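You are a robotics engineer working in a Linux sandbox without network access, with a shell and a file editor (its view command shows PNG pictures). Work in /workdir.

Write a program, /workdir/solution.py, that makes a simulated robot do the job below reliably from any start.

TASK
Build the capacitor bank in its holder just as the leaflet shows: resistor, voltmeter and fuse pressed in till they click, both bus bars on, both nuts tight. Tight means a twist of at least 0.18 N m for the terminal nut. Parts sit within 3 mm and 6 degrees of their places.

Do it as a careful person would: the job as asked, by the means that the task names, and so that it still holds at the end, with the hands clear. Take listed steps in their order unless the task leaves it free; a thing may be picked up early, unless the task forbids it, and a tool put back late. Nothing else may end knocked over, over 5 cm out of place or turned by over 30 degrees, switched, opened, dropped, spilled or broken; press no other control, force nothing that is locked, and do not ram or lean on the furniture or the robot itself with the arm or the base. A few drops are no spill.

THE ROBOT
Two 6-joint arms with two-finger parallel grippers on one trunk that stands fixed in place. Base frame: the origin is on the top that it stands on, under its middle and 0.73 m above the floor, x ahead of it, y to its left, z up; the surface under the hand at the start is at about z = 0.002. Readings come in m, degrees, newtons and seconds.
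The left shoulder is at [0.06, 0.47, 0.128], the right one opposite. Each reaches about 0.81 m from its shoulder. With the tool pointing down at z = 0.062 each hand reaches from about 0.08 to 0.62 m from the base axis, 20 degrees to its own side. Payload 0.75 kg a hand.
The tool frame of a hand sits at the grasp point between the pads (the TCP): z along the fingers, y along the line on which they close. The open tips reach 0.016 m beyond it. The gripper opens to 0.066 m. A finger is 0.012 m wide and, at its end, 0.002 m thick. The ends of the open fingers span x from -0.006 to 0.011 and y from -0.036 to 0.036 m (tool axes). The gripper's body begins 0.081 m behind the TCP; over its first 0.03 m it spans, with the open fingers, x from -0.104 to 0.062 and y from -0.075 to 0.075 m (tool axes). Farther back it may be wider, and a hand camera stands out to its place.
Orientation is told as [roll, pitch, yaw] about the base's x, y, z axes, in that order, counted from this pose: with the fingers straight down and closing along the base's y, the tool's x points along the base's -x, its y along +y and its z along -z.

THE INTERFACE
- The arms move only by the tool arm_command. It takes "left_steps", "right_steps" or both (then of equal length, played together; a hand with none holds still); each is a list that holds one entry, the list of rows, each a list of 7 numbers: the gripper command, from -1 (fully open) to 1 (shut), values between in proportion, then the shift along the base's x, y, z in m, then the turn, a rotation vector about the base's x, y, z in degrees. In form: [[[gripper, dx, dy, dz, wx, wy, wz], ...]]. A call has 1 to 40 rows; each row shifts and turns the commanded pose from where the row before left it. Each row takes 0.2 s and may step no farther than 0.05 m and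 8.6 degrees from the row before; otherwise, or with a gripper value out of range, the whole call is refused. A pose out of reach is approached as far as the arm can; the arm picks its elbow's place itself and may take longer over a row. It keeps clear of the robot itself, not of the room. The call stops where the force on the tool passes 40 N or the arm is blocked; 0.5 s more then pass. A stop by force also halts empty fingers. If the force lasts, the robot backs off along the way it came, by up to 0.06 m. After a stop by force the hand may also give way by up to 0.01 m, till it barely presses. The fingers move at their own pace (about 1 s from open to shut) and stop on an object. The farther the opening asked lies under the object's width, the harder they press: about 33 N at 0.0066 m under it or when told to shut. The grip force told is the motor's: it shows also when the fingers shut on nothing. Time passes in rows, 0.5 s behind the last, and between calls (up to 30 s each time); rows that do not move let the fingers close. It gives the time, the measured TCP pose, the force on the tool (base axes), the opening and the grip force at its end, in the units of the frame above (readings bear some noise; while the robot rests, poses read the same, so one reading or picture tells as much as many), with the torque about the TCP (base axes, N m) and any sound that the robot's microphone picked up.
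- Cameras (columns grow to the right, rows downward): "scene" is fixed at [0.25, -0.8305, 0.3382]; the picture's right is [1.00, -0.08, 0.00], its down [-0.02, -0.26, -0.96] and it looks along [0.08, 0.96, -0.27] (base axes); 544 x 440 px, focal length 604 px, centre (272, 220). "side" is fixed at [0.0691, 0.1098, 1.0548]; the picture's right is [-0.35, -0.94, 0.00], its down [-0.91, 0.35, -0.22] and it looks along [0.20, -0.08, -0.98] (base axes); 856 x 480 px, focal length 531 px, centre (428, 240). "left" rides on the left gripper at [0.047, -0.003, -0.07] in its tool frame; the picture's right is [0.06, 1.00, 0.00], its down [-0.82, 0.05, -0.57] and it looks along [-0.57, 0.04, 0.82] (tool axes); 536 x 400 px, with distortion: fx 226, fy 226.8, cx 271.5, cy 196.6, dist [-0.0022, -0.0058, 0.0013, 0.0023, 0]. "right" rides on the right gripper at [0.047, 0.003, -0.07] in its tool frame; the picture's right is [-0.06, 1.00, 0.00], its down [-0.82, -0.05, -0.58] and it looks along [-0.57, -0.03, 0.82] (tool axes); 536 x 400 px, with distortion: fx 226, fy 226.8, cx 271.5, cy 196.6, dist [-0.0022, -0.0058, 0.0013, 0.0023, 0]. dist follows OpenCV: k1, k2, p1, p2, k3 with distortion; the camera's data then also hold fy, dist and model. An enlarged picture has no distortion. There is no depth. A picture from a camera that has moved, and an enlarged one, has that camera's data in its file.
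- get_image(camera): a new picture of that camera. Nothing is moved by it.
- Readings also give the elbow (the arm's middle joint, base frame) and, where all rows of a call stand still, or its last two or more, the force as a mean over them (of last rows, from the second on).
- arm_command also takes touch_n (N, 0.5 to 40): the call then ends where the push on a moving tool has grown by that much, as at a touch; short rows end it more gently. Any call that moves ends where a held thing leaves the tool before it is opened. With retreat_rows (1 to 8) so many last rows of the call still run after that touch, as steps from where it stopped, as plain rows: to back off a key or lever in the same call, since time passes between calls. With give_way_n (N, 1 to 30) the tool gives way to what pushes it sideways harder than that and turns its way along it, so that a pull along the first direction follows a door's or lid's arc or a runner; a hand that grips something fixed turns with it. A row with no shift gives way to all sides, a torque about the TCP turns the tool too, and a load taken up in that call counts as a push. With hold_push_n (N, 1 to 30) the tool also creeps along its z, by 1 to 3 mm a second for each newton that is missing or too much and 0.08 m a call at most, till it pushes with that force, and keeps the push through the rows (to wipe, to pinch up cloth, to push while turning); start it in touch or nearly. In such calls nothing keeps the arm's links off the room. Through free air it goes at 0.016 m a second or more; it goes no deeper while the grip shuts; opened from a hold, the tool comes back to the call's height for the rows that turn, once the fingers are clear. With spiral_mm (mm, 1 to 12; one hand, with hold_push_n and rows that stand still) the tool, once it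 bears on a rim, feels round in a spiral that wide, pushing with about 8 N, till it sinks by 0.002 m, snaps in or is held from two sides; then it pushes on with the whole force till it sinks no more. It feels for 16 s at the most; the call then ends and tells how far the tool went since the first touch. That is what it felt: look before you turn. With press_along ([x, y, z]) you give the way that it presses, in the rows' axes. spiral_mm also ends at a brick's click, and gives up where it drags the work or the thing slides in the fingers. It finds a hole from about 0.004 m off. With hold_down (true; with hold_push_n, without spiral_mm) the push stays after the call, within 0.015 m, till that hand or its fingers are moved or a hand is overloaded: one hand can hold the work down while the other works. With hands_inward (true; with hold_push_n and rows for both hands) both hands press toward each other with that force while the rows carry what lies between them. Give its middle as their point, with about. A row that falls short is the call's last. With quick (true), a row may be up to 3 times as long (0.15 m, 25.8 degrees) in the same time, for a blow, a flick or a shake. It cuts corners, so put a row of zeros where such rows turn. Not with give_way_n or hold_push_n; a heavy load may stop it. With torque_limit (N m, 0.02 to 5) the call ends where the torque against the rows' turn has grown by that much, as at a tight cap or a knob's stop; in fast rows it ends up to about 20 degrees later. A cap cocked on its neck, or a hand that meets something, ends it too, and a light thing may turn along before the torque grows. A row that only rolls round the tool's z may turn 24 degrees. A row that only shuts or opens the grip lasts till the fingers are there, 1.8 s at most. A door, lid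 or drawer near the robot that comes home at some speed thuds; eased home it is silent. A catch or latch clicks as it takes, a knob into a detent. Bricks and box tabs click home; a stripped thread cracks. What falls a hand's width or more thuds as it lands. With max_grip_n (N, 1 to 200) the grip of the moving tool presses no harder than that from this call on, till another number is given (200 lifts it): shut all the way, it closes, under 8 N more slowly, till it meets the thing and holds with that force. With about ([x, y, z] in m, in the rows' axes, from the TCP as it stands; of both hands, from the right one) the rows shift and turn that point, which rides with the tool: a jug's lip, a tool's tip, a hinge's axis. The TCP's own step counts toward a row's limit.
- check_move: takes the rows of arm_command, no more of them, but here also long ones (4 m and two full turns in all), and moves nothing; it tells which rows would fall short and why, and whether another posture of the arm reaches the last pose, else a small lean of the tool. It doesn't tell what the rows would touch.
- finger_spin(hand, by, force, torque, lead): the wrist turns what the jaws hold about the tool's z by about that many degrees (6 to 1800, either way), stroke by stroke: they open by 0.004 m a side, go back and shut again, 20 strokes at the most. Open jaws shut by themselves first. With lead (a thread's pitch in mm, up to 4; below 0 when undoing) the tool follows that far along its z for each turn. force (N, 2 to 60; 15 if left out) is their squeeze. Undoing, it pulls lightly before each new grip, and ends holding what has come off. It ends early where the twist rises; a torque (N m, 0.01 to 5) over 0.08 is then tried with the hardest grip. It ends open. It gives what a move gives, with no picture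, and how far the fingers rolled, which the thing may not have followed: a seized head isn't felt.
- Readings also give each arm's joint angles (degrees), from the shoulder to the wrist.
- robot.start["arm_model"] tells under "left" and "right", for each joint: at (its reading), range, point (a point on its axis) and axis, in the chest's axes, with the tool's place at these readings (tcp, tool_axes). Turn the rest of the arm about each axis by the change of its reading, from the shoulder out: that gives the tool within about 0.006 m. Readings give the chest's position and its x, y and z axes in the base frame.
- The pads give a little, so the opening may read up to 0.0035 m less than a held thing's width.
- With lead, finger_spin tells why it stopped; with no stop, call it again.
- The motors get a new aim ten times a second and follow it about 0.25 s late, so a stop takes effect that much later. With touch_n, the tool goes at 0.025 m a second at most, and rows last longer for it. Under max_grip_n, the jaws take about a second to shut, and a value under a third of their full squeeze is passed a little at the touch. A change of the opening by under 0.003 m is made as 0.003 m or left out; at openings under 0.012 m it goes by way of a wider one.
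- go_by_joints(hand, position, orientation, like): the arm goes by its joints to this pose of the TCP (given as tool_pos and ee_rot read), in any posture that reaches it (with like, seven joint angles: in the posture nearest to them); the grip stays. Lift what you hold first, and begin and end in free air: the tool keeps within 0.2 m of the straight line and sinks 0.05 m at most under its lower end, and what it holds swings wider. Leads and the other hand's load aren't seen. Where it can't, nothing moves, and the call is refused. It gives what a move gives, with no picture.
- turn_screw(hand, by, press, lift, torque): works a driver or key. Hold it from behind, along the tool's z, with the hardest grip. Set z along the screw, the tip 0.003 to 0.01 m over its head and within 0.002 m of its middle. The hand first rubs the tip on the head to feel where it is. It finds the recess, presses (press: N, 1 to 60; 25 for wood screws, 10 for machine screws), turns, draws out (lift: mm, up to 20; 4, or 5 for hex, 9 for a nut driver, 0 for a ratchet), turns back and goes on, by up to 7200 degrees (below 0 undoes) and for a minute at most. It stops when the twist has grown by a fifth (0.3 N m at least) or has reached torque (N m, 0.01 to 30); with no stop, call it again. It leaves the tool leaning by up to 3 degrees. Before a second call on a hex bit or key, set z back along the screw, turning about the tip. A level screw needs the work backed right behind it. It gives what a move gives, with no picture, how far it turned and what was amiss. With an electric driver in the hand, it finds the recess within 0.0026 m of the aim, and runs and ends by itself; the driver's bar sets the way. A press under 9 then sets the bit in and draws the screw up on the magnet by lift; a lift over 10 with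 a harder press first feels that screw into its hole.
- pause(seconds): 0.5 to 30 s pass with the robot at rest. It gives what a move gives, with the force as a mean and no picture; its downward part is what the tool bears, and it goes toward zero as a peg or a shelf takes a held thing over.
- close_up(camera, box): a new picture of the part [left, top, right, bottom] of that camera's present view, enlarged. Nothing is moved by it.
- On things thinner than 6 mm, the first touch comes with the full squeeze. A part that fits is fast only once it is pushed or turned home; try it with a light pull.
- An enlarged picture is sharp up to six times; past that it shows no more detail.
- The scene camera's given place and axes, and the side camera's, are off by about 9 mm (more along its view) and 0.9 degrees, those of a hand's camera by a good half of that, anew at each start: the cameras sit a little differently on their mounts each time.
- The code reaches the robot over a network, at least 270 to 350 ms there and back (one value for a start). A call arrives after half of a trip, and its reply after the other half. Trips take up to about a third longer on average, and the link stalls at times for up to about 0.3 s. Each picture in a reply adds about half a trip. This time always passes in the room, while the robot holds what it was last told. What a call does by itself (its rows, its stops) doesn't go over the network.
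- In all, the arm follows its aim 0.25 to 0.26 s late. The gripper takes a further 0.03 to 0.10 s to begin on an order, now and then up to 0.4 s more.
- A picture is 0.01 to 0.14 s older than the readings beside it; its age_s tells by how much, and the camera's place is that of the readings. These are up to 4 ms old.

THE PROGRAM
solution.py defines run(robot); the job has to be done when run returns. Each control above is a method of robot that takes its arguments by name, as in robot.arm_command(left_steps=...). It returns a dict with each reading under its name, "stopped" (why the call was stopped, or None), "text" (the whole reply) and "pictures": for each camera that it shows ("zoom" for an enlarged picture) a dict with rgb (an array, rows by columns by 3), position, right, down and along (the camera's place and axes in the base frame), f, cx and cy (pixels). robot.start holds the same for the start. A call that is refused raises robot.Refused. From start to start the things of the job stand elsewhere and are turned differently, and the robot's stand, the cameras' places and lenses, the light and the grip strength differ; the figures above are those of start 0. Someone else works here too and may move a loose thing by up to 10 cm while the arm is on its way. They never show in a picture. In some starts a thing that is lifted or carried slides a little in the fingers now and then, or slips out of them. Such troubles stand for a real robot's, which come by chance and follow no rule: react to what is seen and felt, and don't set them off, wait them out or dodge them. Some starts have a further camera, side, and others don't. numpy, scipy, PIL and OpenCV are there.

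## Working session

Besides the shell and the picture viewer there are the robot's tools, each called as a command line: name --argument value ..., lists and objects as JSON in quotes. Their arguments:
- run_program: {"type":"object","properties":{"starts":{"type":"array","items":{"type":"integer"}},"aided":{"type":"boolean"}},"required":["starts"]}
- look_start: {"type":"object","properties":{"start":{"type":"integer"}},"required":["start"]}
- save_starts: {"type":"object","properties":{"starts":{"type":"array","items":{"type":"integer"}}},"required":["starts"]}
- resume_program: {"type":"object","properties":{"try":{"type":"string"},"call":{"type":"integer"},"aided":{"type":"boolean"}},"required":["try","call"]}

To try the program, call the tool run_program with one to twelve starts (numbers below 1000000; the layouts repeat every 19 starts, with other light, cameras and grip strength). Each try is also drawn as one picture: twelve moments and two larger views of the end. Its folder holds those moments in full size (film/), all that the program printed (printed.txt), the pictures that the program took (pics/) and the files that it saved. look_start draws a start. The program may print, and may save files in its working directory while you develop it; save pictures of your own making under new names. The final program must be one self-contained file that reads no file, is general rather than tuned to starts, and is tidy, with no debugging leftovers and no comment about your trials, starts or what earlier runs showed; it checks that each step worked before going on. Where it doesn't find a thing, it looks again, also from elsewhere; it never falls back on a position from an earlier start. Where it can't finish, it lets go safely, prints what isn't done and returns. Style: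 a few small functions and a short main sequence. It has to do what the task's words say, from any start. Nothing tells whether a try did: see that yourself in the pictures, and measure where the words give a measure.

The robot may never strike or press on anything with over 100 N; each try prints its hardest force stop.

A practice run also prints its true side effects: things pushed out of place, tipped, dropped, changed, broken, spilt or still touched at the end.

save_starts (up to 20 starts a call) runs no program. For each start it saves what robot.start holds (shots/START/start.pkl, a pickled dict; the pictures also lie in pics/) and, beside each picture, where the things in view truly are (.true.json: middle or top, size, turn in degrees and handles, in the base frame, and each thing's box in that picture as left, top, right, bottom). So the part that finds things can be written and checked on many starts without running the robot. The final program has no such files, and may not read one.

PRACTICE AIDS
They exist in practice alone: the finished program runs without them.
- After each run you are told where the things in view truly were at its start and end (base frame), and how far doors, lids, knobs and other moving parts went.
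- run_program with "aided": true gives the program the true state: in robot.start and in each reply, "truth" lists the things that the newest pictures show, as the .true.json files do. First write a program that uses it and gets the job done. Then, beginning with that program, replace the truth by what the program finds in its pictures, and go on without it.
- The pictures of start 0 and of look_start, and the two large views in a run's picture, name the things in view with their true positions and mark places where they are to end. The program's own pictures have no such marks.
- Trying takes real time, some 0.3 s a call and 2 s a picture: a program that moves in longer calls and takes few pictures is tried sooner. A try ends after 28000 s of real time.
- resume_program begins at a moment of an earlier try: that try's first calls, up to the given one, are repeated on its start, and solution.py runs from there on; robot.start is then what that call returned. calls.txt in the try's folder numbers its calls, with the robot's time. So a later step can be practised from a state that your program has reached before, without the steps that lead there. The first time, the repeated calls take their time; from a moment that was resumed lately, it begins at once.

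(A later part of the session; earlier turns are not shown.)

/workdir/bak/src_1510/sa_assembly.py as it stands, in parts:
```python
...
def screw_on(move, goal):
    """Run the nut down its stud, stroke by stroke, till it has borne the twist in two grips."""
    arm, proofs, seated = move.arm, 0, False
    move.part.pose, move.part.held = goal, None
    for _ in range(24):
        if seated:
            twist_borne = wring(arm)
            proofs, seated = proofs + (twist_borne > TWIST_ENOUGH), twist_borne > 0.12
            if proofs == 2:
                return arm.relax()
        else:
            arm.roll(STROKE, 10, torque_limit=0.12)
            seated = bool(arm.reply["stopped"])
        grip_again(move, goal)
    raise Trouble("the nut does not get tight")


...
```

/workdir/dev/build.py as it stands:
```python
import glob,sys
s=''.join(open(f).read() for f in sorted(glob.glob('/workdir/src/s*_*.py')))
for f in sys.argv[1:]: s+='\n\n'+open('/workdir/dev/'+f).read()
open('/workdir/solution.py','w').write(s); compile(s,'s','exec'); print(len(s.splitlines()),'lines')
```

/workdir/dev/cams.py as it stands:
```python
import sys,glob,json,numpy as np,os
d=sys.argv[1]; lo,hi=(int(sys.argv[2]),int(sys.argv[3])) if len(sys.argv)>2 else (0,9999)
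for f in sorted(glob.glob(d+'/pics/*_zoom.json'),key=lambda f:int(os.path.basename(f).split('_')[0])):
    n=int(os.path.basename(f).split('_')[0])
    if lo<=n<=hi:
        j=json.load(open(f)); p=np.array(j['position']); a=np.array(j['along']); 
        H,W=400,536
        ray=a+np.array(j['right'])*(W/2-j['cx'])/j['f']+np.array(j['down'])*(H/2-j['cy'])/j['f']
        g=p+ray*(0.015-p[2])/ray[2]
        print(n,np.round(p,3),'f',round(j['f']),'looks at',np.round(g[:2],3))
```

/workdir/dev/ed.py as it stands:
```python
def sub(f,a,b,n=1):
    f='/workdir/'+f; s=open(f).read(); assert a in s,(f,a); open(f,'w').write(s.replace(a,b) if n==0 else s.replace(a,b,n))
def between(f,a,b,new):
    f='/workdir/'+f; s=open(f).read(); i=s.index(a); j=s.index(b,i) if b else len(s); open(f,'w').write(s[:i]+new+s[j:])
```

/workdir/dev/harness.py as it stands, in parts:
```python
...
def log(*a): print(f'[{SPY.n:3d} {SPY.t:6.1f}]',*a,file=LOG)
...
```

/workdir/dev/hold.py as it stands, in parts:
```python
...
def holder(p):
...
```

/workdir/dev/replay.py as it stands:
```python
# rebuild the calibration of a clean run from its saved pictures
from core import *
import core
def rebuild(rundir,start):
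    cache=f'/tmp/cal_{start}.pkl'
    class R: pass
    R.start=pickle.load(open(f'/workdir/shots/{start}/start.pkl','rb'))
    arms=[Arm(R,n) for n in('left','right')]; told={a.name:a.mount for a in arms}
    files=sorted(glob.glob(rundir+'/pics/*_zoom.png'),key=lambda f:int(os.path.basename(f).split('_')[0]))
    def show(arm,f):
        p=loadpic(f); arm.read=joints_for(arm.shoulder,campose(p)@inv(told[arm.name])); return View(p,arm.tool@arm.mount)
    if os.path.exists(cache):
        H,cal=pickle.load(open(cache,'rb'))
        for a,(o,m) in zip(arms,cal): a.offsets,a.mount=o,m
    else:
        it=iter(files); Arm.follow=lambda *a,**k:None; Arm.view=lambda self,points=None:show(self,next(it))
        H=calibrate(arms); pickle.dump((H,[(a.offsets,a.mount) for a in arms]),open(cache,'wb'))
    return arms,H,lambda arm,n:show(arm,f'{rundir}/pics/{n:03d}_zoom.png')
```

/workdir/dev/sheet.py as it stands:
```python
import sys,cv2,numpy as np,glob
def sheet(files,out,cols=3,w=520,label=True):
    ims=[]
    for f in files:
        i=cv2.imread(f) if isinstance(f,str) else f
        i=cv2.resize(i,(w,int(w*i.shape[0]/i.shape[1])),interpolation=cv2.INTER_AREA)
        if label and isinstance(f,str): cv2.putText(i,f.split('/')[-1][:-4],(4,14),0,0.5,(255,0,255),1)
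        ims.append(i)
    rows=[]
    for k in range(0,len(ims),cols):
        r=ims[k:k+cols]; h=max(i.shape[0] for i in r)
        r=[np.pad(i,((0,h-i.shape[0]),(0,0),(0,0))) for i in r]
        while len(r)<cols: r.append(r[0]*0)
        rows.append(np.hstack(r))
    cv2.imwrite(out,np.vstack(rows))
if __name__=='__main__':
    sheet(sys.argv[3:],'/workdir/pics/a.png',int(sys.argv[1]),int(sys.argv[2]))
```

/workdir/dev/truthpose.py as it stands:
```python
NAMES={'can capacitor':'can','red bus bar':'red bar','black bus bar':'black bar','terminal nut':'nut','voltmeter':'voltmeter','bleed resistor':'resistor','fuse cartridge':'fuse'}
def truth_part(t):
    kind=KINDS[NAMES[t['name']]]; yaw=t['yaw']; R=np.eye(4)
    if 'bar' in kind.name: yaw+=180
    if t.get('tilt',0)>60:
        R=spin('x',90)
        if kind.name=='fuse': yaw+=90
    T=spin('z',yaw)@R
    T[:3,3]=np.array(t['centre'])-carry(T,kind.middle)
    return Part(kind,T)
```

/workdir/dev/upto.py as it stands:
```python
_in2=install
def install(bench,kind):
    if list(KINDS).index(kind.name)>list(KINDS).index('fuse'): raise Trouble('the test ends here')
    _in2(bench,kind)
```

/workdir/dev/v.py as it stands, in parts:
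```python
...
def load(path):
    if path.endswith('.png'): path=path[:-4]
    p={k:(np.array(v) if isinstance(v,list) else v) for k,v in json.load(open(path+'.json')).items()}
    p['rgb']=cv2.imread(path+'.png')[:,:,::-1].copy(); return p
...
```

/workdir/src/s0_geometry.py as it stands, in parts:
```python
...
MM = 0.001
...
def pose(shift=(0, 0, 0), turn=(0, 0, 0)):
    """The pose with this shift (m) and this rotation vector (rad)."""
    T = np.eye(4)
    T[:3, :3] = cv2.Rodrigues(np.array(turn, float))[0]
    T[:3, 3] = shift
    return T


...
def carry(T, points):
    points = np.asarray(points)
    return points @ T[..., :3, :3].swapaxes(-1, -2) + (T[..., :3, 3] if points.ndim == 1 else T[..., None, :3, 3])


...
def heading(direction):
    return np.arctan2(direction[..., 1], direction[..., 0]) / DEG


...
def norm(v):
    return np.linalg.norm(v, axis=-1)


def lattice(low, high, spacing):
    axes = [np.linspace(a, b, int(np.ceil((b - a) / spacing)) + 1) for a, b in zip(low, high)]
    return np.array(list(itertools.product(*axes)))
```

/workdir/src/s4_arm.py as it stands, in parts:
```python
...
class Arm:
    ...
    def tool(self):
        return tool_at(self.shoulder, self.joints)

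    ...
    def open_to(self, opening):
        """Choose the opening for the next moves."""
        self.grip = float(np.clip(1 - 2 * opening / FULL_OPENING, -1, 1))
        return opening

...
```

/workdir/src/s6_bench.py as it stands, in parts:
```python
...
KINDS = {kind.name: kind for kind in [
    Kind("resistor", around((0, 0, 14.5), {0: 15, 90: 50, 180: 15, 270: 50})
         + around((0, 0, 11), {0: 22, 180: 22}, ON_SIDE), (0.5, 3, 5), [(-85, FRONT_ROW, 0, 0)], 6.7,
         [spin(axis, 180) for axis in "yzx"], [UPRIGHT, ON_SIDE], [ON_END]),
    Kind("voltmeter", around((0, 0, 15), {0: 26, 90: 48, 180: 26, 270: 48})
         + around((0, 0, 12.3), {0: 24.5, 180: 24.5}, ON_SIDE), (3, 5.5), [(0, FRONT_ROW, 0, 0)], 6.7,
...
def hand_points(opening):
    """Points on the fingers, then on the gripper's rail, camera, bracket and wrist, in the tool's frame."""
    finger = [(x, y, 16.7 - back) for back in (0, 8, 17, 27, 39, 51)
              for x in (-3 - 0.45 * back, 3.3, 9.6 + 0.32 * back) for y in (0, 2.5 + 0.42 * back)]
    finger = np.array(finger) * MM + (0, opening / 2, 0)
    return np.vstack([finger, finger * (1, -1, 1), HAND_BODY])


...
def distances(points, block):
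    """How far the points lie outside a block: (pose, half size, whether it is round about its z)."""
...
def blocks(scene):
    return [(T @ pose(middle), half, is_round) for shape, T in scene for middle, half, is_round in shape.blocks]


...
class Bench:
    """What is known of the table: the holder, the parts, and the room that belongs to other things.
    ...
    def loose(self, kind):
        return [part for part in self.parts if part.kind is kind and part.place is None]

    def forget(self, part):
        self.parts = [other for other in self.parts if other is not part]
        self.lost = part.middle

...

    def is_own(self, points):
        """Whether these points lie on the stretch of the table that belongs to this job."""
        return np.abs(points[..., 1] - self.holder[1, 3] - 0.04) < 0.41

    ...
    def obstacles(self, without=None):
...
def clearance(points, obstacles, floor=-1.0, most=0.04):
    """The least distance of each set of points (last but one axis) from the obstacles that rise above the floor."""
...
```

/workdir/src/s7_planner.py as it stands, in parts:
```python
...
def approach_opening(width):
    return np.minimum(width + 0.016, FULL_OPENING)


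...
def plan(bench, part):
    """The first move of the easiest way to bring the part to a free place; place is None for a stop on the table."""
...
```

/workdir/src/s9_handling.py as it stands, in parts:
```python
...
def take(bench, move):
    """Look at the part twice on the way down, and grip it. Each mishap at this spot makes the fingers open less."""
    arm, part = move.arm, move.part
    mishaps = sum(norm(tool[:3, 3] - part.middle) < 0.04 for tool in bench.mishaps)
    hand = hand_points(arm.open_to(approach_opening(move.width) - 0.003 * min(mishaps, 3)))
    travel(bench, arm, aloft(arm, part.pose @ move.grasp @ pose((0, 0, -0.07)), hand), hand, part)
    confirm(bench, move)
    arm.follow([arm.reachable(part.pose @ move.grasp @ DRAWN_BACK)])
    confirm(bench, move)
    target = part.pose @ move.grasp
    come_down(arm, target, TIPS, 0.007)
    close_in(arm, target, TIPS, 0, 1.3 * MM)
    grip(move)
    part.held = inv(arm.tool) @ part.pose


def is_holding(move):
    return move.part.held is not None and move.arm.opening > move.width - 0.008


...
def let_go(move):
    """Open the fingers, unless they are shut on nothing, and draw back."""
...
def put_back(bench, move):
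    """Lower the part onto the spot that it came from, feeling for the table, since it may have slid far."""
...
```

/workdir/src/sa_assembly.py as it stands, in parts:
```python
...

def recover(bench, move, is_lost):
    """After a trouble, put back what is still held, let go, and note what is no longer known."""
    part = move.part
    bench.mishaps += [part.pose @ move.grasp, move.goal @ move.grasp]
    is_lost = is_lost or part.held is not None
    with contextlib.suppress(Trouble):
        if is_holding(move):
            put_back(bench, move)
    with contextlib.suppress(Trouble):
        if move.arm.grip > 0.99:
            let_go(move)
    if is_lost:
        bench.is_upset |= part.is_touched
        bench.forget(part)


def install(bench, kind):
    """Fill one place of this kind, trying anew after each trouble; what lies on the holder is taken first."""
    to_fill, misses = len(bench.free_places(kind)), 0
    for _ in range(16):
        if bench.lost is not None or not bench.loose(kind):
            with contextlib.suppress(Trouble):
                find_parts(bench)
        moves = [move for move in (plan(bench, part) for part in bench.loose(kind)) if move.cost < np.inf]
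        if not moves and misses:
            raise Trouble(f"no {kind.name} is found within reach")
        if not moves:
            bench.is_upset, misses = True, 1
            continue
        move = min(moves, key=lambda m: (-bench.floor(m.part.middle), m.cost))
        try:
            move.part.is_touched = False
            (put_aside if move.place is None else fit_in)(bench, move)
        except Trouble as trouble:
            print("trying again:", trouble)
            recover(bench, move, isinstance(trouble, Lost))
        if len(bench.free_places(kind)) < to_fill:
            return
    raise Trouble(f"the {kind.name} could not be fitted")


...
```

View /workdir/runs/036_start303/film.png

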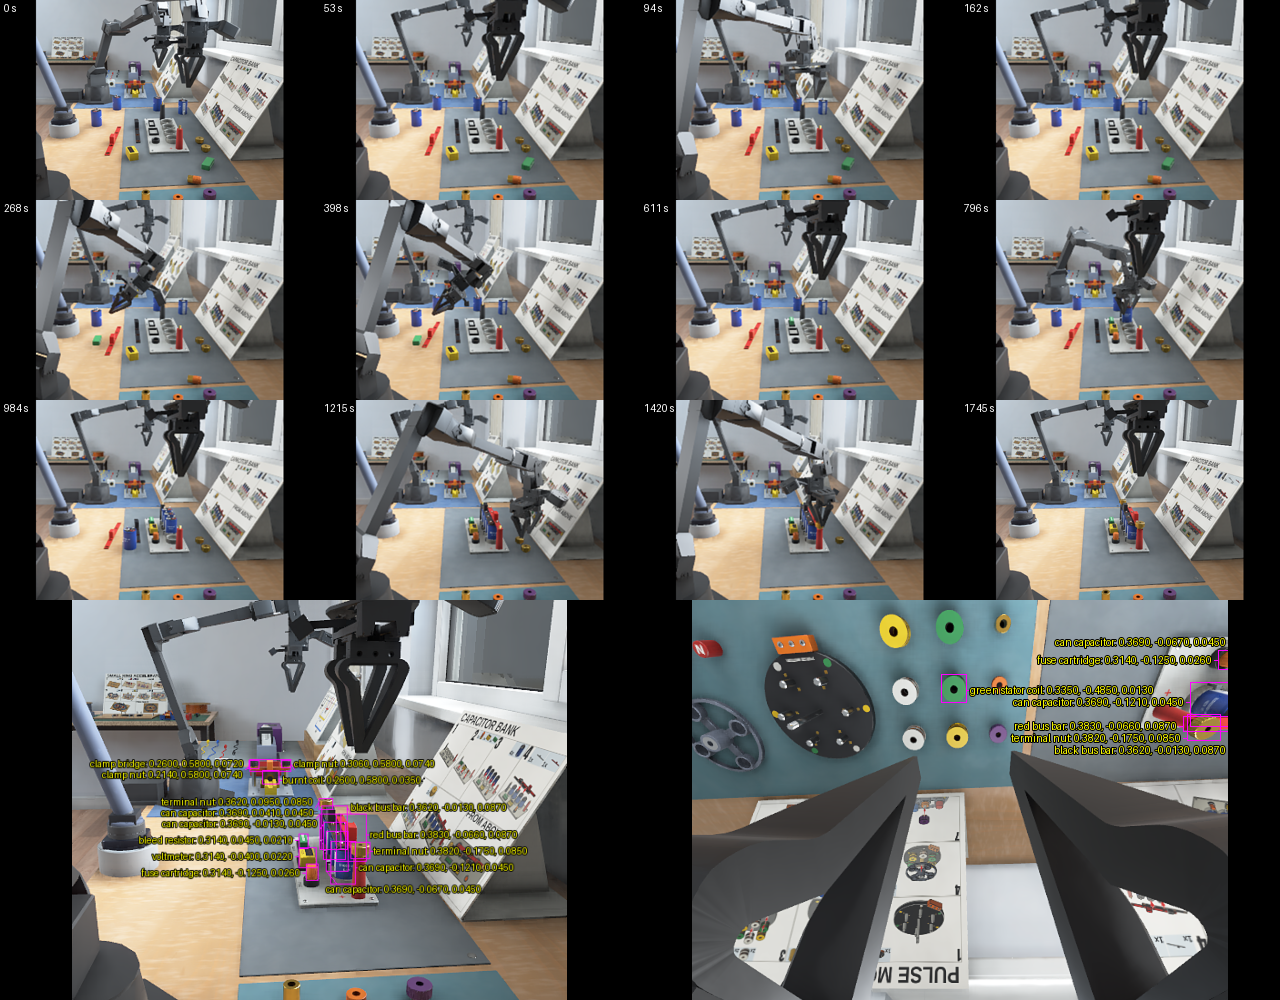

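```bash
cd /workdir && python3 dev/cams.py runs/036_start303 80 330 | cut -c1-100; awk '$1>=100 && $1<=160' runs/036_start303/calls.txt | awk '{printf "%s:%s:%s ",$1,$2,substr($4,1,1)} END{print ""}'
```

```text
80 [ 0.278 -0.091  0.214] f 214 looks at [ 0.277 -0.089]
84 [0.304 0.342 0.215] f 442 looks at [0.382 0.241]
86 [0.39  0.263 0.214] f 433 looks at [0.484 0.176]
89 [0.172 0.153 0.213] f 439 looks at [0.085 0.058]
91 [0.19  0.38  0.215] f 459 looks at [0.161 0.259]
95 [ 0.353 -0.227  0.192] f 493 looks at [ 0.436 -0.273]
98 [ 0.146 -0.253  0.198] f 499 looks at [ 0.23  -0.192]
100 [ 0.297 -0.303  0.19 ] f 592 looks at [ 0.375 -0.344]
103 [ 0.361 -0.185  0.192] f 749 looks at [ 0.455 -0.183]
105 [ 0.358 -0.122  0.192] f 749 looks at [ 0.45 -0.12]
108 [ 0.525 -0.333  0.175] f 954 looks at [ 0.449 -0.271]
110 [ 0.519 -0.326  0.118] f 762 looks at [ 0.449 -0.275]
116 [ 0.504 -0.319  0.089] f 498 looks at [ 0.431 -0.267]
119 [ 0.196 -0.089  0.177] f 504 looks at [ 0.001 -0.068]
134 [ 0.211 -0.095  0.11 ] f 725 looks at [ 0.126 -0.08 ]
137 [ 0.195 -0.089  0.208] f 1116 looks at [ 0.121 -0.075]
139 [ 0.177 -0.087  0.139] f 788 looks at [ 0.121 -0.079]
149 [ 0.273 -0.098  0.128] f 829 looks at [ 0.127 -0.074]
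151 [ 0.257 -0.093  0.059] f 796 looks at [ 0.146 -0.081]
160 [ 0.273 -0.099  0.129] f 807 looks at [ 0.127 -0.073]
162 [ 0.256 -0.092  0.057] f 789 looks at [ 0.146 -0.081]
172 [ 0.192 -0.089  0.202] f 1115 looks at [ 0.121 -0.075]
174 [ 0.177 -0.086  0.138] f 781 looks at [ 0.122 -0.079]
184 [ 0.274 -0.1    0.127] f 829 looks at [ 0.126 -0.074]
186 [ 0.257 -0.094  0.059] f 803 looks at [ 0.146 -0.081]
196 [ 0.192 -0.088  0.204] f 1115 looks at [ 0.121 -0.075]
198 [ 0.178 -0.086  0.136] f 767 looks at [ 0.122 -0.078]
208 [ 0.274 -0.097  0.13 ] f 845 looks at [ 0.126 -0.073]
210 [ 0.256 -0.093  0.057] f 788 looks at [ 0.147 -0.081]
220 [ 0.192 -0.088  0.205] f 1115 looks at [ 0.121 -0.075]
222 [ 0.178 -0.086  0.138] f 774 looks at [ 0.122 -0.078]
232 [ 0.273 -0.097  0.132] f 861 looks at [ 0.124 -0.073]
234 [ 0.256 -0.093  0.057] f 788 looks at [ 0.147 -0.08 ]
243 [ 0.192 -0.089  0.203] f 1116 looks at [ 0.121 -0.075]
246 [ 0.178 -0.086  0.14 ] f 787 looks at [ 0.122 -0.078]
255 [ 0.274 -0.096  0.132] f 861 looks at [ 0.124 -0.073]
257 [ 0.255 -0.093  0.059] f 788 looks at [ 0.145 -0.081]
267 [ 0.191 -0.088  0.206] f 1116 looks at [ 0.12  -0.075]
269 [ 0.179 -0.087  0.137] f 767 looks at [ 0.122 -0.078]
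280 [ 0.144 -0.082  0.128] f 572 looks at [ 0.116 -0.077]
282 [0.281 0.056 0.143] f 572 looks at [-0.023  0.616]
295 [0.3   0.028 0.06 ] f 796 looks at [0.233 0.153]
298 [0.261 0.175 0.192] f 667 looks at [0.233 0.141]
300 [0.262 0.172 0.141] f 499 looks at [0.237 0.141]
307 [0.264 0.174 0.116] f 352 looks at [0.23  0.133]
310 [0.309 0.091 0.203] f 357 looks at [ 0.34  -0.003]
313 [0.311 0.088 0.129] f 357 looks at [0.329 0.035]
314 [0.311 0.088 0.129] f 237 looks at [0.325 0.021]
100:251.1:a 101:252.6:a 102:253.9:a 103:255.5:a 104:257.5:a 105:257.8:c 106:267.9:a 107:268.2:c 108:270.1:a 109:270.5:c 110:272.8:a 111:273.9:a 112:275.3:a 113:276.8:a 114:278.1:a 115:279.3:a 116:280.6:a 117:290.5:a 118:290.8:c 119:292.9:a 120:293.2:c 121:295.8:a 122:296.8:a 123:298.5:a 124:299.9:a 125:301.3:a 126:302.6:a 127:307.7:a 128:308.0:c 129:310.1:a 130:310.4:c 131:312.8:a 132:314.0:a 133:315.4:a 134:316.9:a 135:318.4:a 136:319.8:a 137:321.3:a 138:330.9:a 139:331.3:c 140:333.1:a 141:333.6:c 142:335.9:a 143:337.0:a 144:338.4:a 145:339.9:a 146:341.4:a 147:342.7:a 148:343.9:a 149:353.3:a 150:353.7:c 151:355.7:a 152:356.0:c 153:358.6:a 154:359.7:a 155:361.1:a 156:362.6:a 157:364.0:a 158:365.3:a 159:366.5:a 160:375.7:a 
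```

save_starts --starts '[303]'

```text
shots/303: start.pkl, pics/000_scene.true.json, pics/000_right.true.json, pics/000_left.true.json, pics/000_side.true.json
```

```bash
cd /workdir/runs/036_start303/pics && python3 /workdir/dev/sheet.py 4 400 134_zoom.png 137_zoom.png 139_zoom.png 149_zoom.png 151_zoom.png 174_zoom.png 257_zoom.png 269_zoom.png 280_zoom.png 282_zoom.png 295_zoom.png 298_zoom.png && echo ok; cat 139_zoom.json | head -c 900
```

```text
ok
{"position": [0.1773, -0.087, 0.1392], "right": [0.1087, 0.9938, 0.02], "down": [0.9901, -0.1064, -0.0922], "along": [-0.0895, 0.0299, -0.9956], "f": 787.8, "cx": 269.1, "cy": 474.1, "age_s": 0.024}
```

View /workdir/pics/a.png

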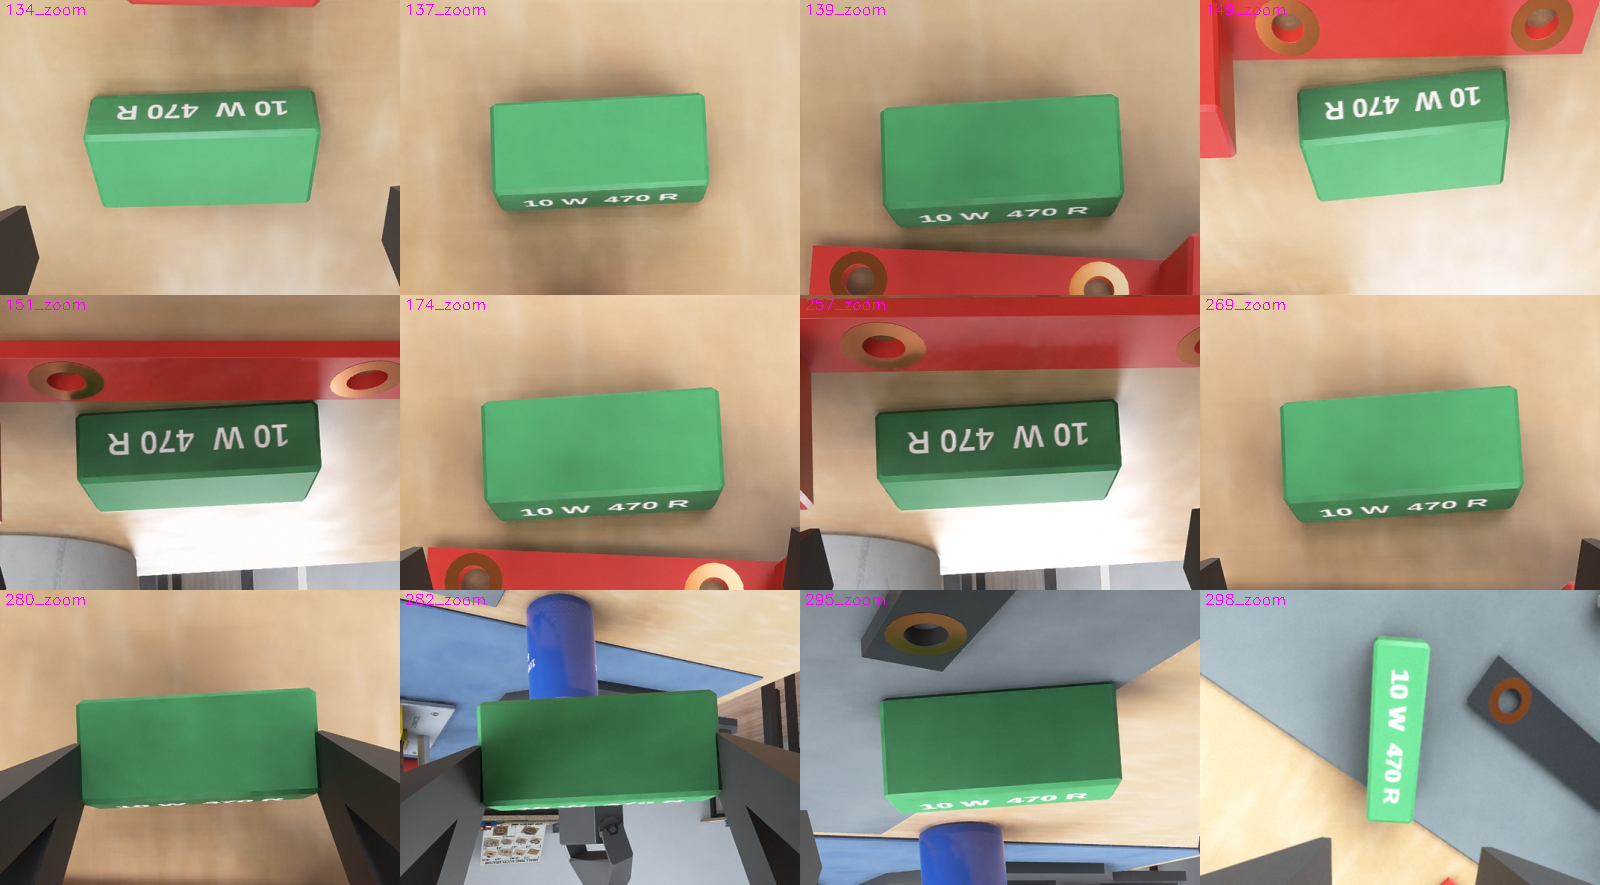

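```bash
cd /workdir && python3 dev/cams.py runs/036_start303 40 82 | cut -c1-100; cat > dev/q6.py <<'E'
from replay import *
arms,H,view=rebuild('/workdir/runs/036_start303',303); L,R=arms
b=Bench(arms,H)
exec(open('/workdir/dev/truthpose.py').read())
tr=json.load(open('/workdir/shots/303/pics/000_side.true.json')); tr=tr if isinstance(tr,list) else tr['things']
b.parts=[truth_part(t) for t in tr if t['name'] in NAMES]
res=b.loose(KINDS['resistor'])[0]; bar=b.loose(KINDS['red bar'])[0]
print('bar',bar.middle,heading(bar.pose[:,0]))
m=plan(b,res); print(m.cost,m.arm.name,m.goal[:3,3]); res.pose=m.goal
m=plan(b,res); print(m.cost,m.arm.name,m.goal[:3,3],(res.pose@m.grasp)[:3,2])
for n in (139,151):
    v=view(R,n); T=R.tool@pose((0,0,.045))
    print(n,'target',T[:3,3],T[:3,2])
    obs=blocks([(bar.kind.shape,bar.pose)])
    print(' model',clearance(carry(T,hand_points(.066)),obs))
    full=np.array([(x,s*(33+y),16.7-back) for back in (51,60,68,76) for x in np.linspace(-3-.45*back,9.6+.32*back,5) for y in np.linspace(.1*back,2.5+.42*back,3) for s in (-1,1)])*MM
    d=np.array([distances(carry(T,full),o) for o in obs]).min(0); print(' extended',d.min(),full[d.argmin()])
E
cd dev && OMP_NUM_THREADS=1 timeout 500 python3 q6.py
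```

```text
41 [ 0.206 -0.096  0.212] f 214 looks at [ 0.57  -0.051]
44 [ 0.268 -0.155  0.203] f 214 looks at [0.488 0.408]
47 [ 0.419 -0.207  0.207] f 214 looks at [0.179 0.122]
50 [ 0.362 -0.098  0.23 ] f 214 looks at [ 0.216 -0.101]
53 [ 0.353 -0.175  0.235] f 214 looks at [ 0.31  -0.005]
55 [ 0.202 -0.28   0.25 ] f 214 looks at [0.886 0.547]
60 [0.082 0.197 0.34 ] f 214 looks at [0.312 0.229]
63 [0.236 0.196 0.338] f 214 looks at [0.465 0.213]
65 [0.398 0.179 0.34 ] f 214 looks at [0.632 0.193]
69 [ 0.396 -0.179  0.343] f 214 looks at [ 0.636 -0.174]
72 [ 0.237 -0.196  0.342] f 214 looks at [ 0.466 -0.195]
74 [ 0.08  -0.196  0.343] f 214 looks at [ 0.304 -0.211]
77 [ 0.347 -0.043  0.22 ] f 214 looks at [ 0.348 -0.042]
80 [ 0.278 -0.091  0.214] f 214 looks at [ 0.277 -0.089]
bar [ 0.18 -0.07  0.01] 84.0
10.10522190033924 right [ 0.11 -0.1   0.01]
6.665342222059084 right [0.23 0.14 0.  ] [-0.76  0.04 -0.64]
139 target [ 0.14 -0.09  0.02] [-0.64  0.04 -0.77]
 model 0.015580872570526264
 extended 0.020669653551250774 [-0.03 -0.04 -0.03]
151 target [ 0.13 -0.09  0.02] [-0.77  0.04 -0.64]
 model 0.013769298264035505
 extended 0.01827201527868215 [ 0.03 -0.06 -0.03]
```

```bash
cd /workdir/dev && python3 - <<'E'
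from ed import *
sub('src/s6_bench.py','''    def is_own(self, points):''','''    def mishaps_with(self, part):
        return sum(norm(tool[:3, 3] - part.middle) < 0.04 for tool in self.mishaps)

    def loose_near(self, point):
        return [part for part in self.parts
                if part.place is None and norm(carry(part.pose, part.kind.bounds) - point).min() < 0.18]

    def is_own(self, points):''')
sub('src/s9_handling.py','''    mishaps = sum(norm(tool[:3, 3] - part.middle) < 0.04 for tool in bench.mishaps)
    hand = hand_points(arm.open_to(approach_opening(move.width) - 0.003 * min(mishaps, 3)))
''','''    hand = hand_points(arm.open_to(approach_opening(move.width) - 0.003 * min(bench.mishaps_with(part), 3)))
''')
between('src/sa_assembly.py','def recover(','def install(','''def recover(bench, move, is_lost):
    """After a trouble, put back what is still held, let go, and note what is no longer known.

    After more than one at the same spot the neighbours are in doubt too: one may have been moved into the way.
    """
    part = move.part
    in_doubt = bench.loose_near(move.arm.tool[:3, 3]) if bench.mishaps_with(part) else []
    bench.mishaps += [part.pose @ move.grasp, move.goal @ move.grasp]
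    is_lost = is_lost or part.held is not None
    with contextlib.suppress(Trouble):
        if is_holding(move):
            put_back(bench, move)
    with contextlib.suppress(Trouble):
        if move.arm.grip > 0.99:
            let_go(move)
    bench.is_upset |= is_lost and part.is_touched
    for unknown in [other for other in in_doubt if other is not part] + [part] * is_lost:
        bench.forget(unknown)


''')
sub('src/sa_assembly.py','''    for _ in range(16):
        if bench.lost''','''    for _ in range(24):
        if bench.lost''')
E
sed -i "s/index('fuse')/index('voltmeter')/" upto.py; cd /workdir; python3 dev/build.py truthpose.py harness.py t_full.py upto.py
```

```text
1831 lines
```

run_program --starts '[303]' --aided true

```text
start 303: the program ran to its end; ended at 407 s after 192 calls; force stops 0; side effects: none; picture: runs/038_start303/film.png
truly, at the start (base frame, m): can capacitor middle [0.357, 0.256, 0.037], turned -173.0 degrees; can capacitor middle [0.466, 0.193, 0.037], turned 4.0 degrees; can capacitor middle [0.104, 0.078, 0.035], turned 168.0 degrees; can capacitor middle [0.17, 0.288, 0.036], turned -164.0 degrees; red bus bar middle [0.177, -0.069, 0.014], turned -96.0 degrees; black bus bar middle [0.257, 0.009, 0.016], turned 90.0 degrees; terminal nut middle [0.459, -0.125, 0.011], turned -35.0 degrees; terminal nut middle [0.462, -0.188, 0.011], turned 148.0 degrees; voltmeter middle [0.237, -0.207, 0.014], turned 105.0 degrees; bleed resistor middle [0.443, -0.277, 0.01], turned 57.0 degrees; fuse cartridge middle [0.387, -0.354, 0.011], turned 69.0 degrees; thumb nut middle [0.405, -0.42, 0.011], turned -90.0 degrees; thrust collar middle [0.335, -0.42, 0.007], turned -90.0 degrees; brass spacer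 middle [0.265, -0.42, 0.015], turned -90.0 degrees; yellow stator coil middle [0.405, -0.485, 0.013], turned 60.0 degrees; green stator coil middle [0.335, -0.485, 0.013], turned -40.0 degrees
truly, at the end (base frame, m): can capacitor middle [0.357, 0.256, 0.037], turned -173.0 degrees; can capacitor middle [0.466, 0.193, 0.037], turned 4.0 degrees; can capacitor middle [0.104, 0.078, 0.035], turned 168.0 degrees; can capacitor middle [0.17, 0.288, 0.036], turned -164.0 degrees; red bus bar middle [0.177, -0.069, 0.014], turned -96.0 degrees; black bus bar middle [0.257, 0.009, 0.016], turned 90.0 degrees; terminal nut middle [0.459, -0.125, 0.011], turned -35.0 degrees; terminal nut middle [0.462, -0.188, 0.011], turned 148.0 degrees; voltmeter middle [0.314, -0.04, 0.022], turned -90.0 degrees; bleed resistor middle [0.314, 0.045, 0.021], turned -91.0 degrees; fuse cartridge middle [0.387, -0.354, 0.011], turned 69.0 degrees; clamp nut middle [0.306, 0.58, 0.074], turned -90.0 degrees; clamp bridge middle [0.26, 0.58, 0.072], turned -90.0 degrees; clamp nut middle [0.214, 0.58, 0.074], turned -90.0 degrees; green stator coil middle [0.335, -0.485, 0.013], turned -40.0 degrees; burnt coil middle [0.26, 0.58, 0.035], turned -90.0 degrees
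Stopped, as the test ends here. Not fitted: fuse, can, can, can, can, black bar, red bar, nut, nut
```

```bash
cd /workdir/dev && cat > stale.py <<'E'
_fp2=find_parts; STALE=[False]
def find_parts(bench):
    _fp2(bench)
    if STALE[0]: return
    STALE[0]=True; rng=np.random.default_rng(int(abs(bench.holder[1,3])*1e7))
    early=[p for p in bench.parts if p.kind.name in('resistor','voltmeter','fuse')]
    def crowd(p):
        pts=carry(p.pose,p.kind.bounds)
        return min([norm(pts-q.middle).min() for q in early if q is not p]+[norm(pts-(x,y,0)).min()+.03 for x in(.15,.245) for y in(-.1,0,.1)])+rng.uniform(0,.03)
    for p in sorted([p for p in bench.parts if p.kind.name!='resistor'],key=crowd)[:3]:
        for _ in range(300):
            a,r=rng.uniform(0,6.283),rng.uniform(.04,.1); T=pose((r*np.cos(a),r*np.sin(a),0))@p.pose; pts=carry(T,lattice(p.kind.middle-p.kind.size/2,p.kind.middle+p.kind.size/2,.01))
            if clearance(pts,bench.obstacles(p))>.008 and bench.is_own(pts).all() and pts[:,0].min()>.04:
                log('STALE',p.kind.name,p.middle*1000,'believed',carry(T,p.kind.middle)*1000); print('stale',p.kind.name); p.pose=T; break
E
sed -i "s/index('voltmeter')/index('can')/" upto.py; cd /workdir; python3 dev/build.py truthpose.py harness.py t_full.py stale.py upto.py
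```

```text
1847 lines
```

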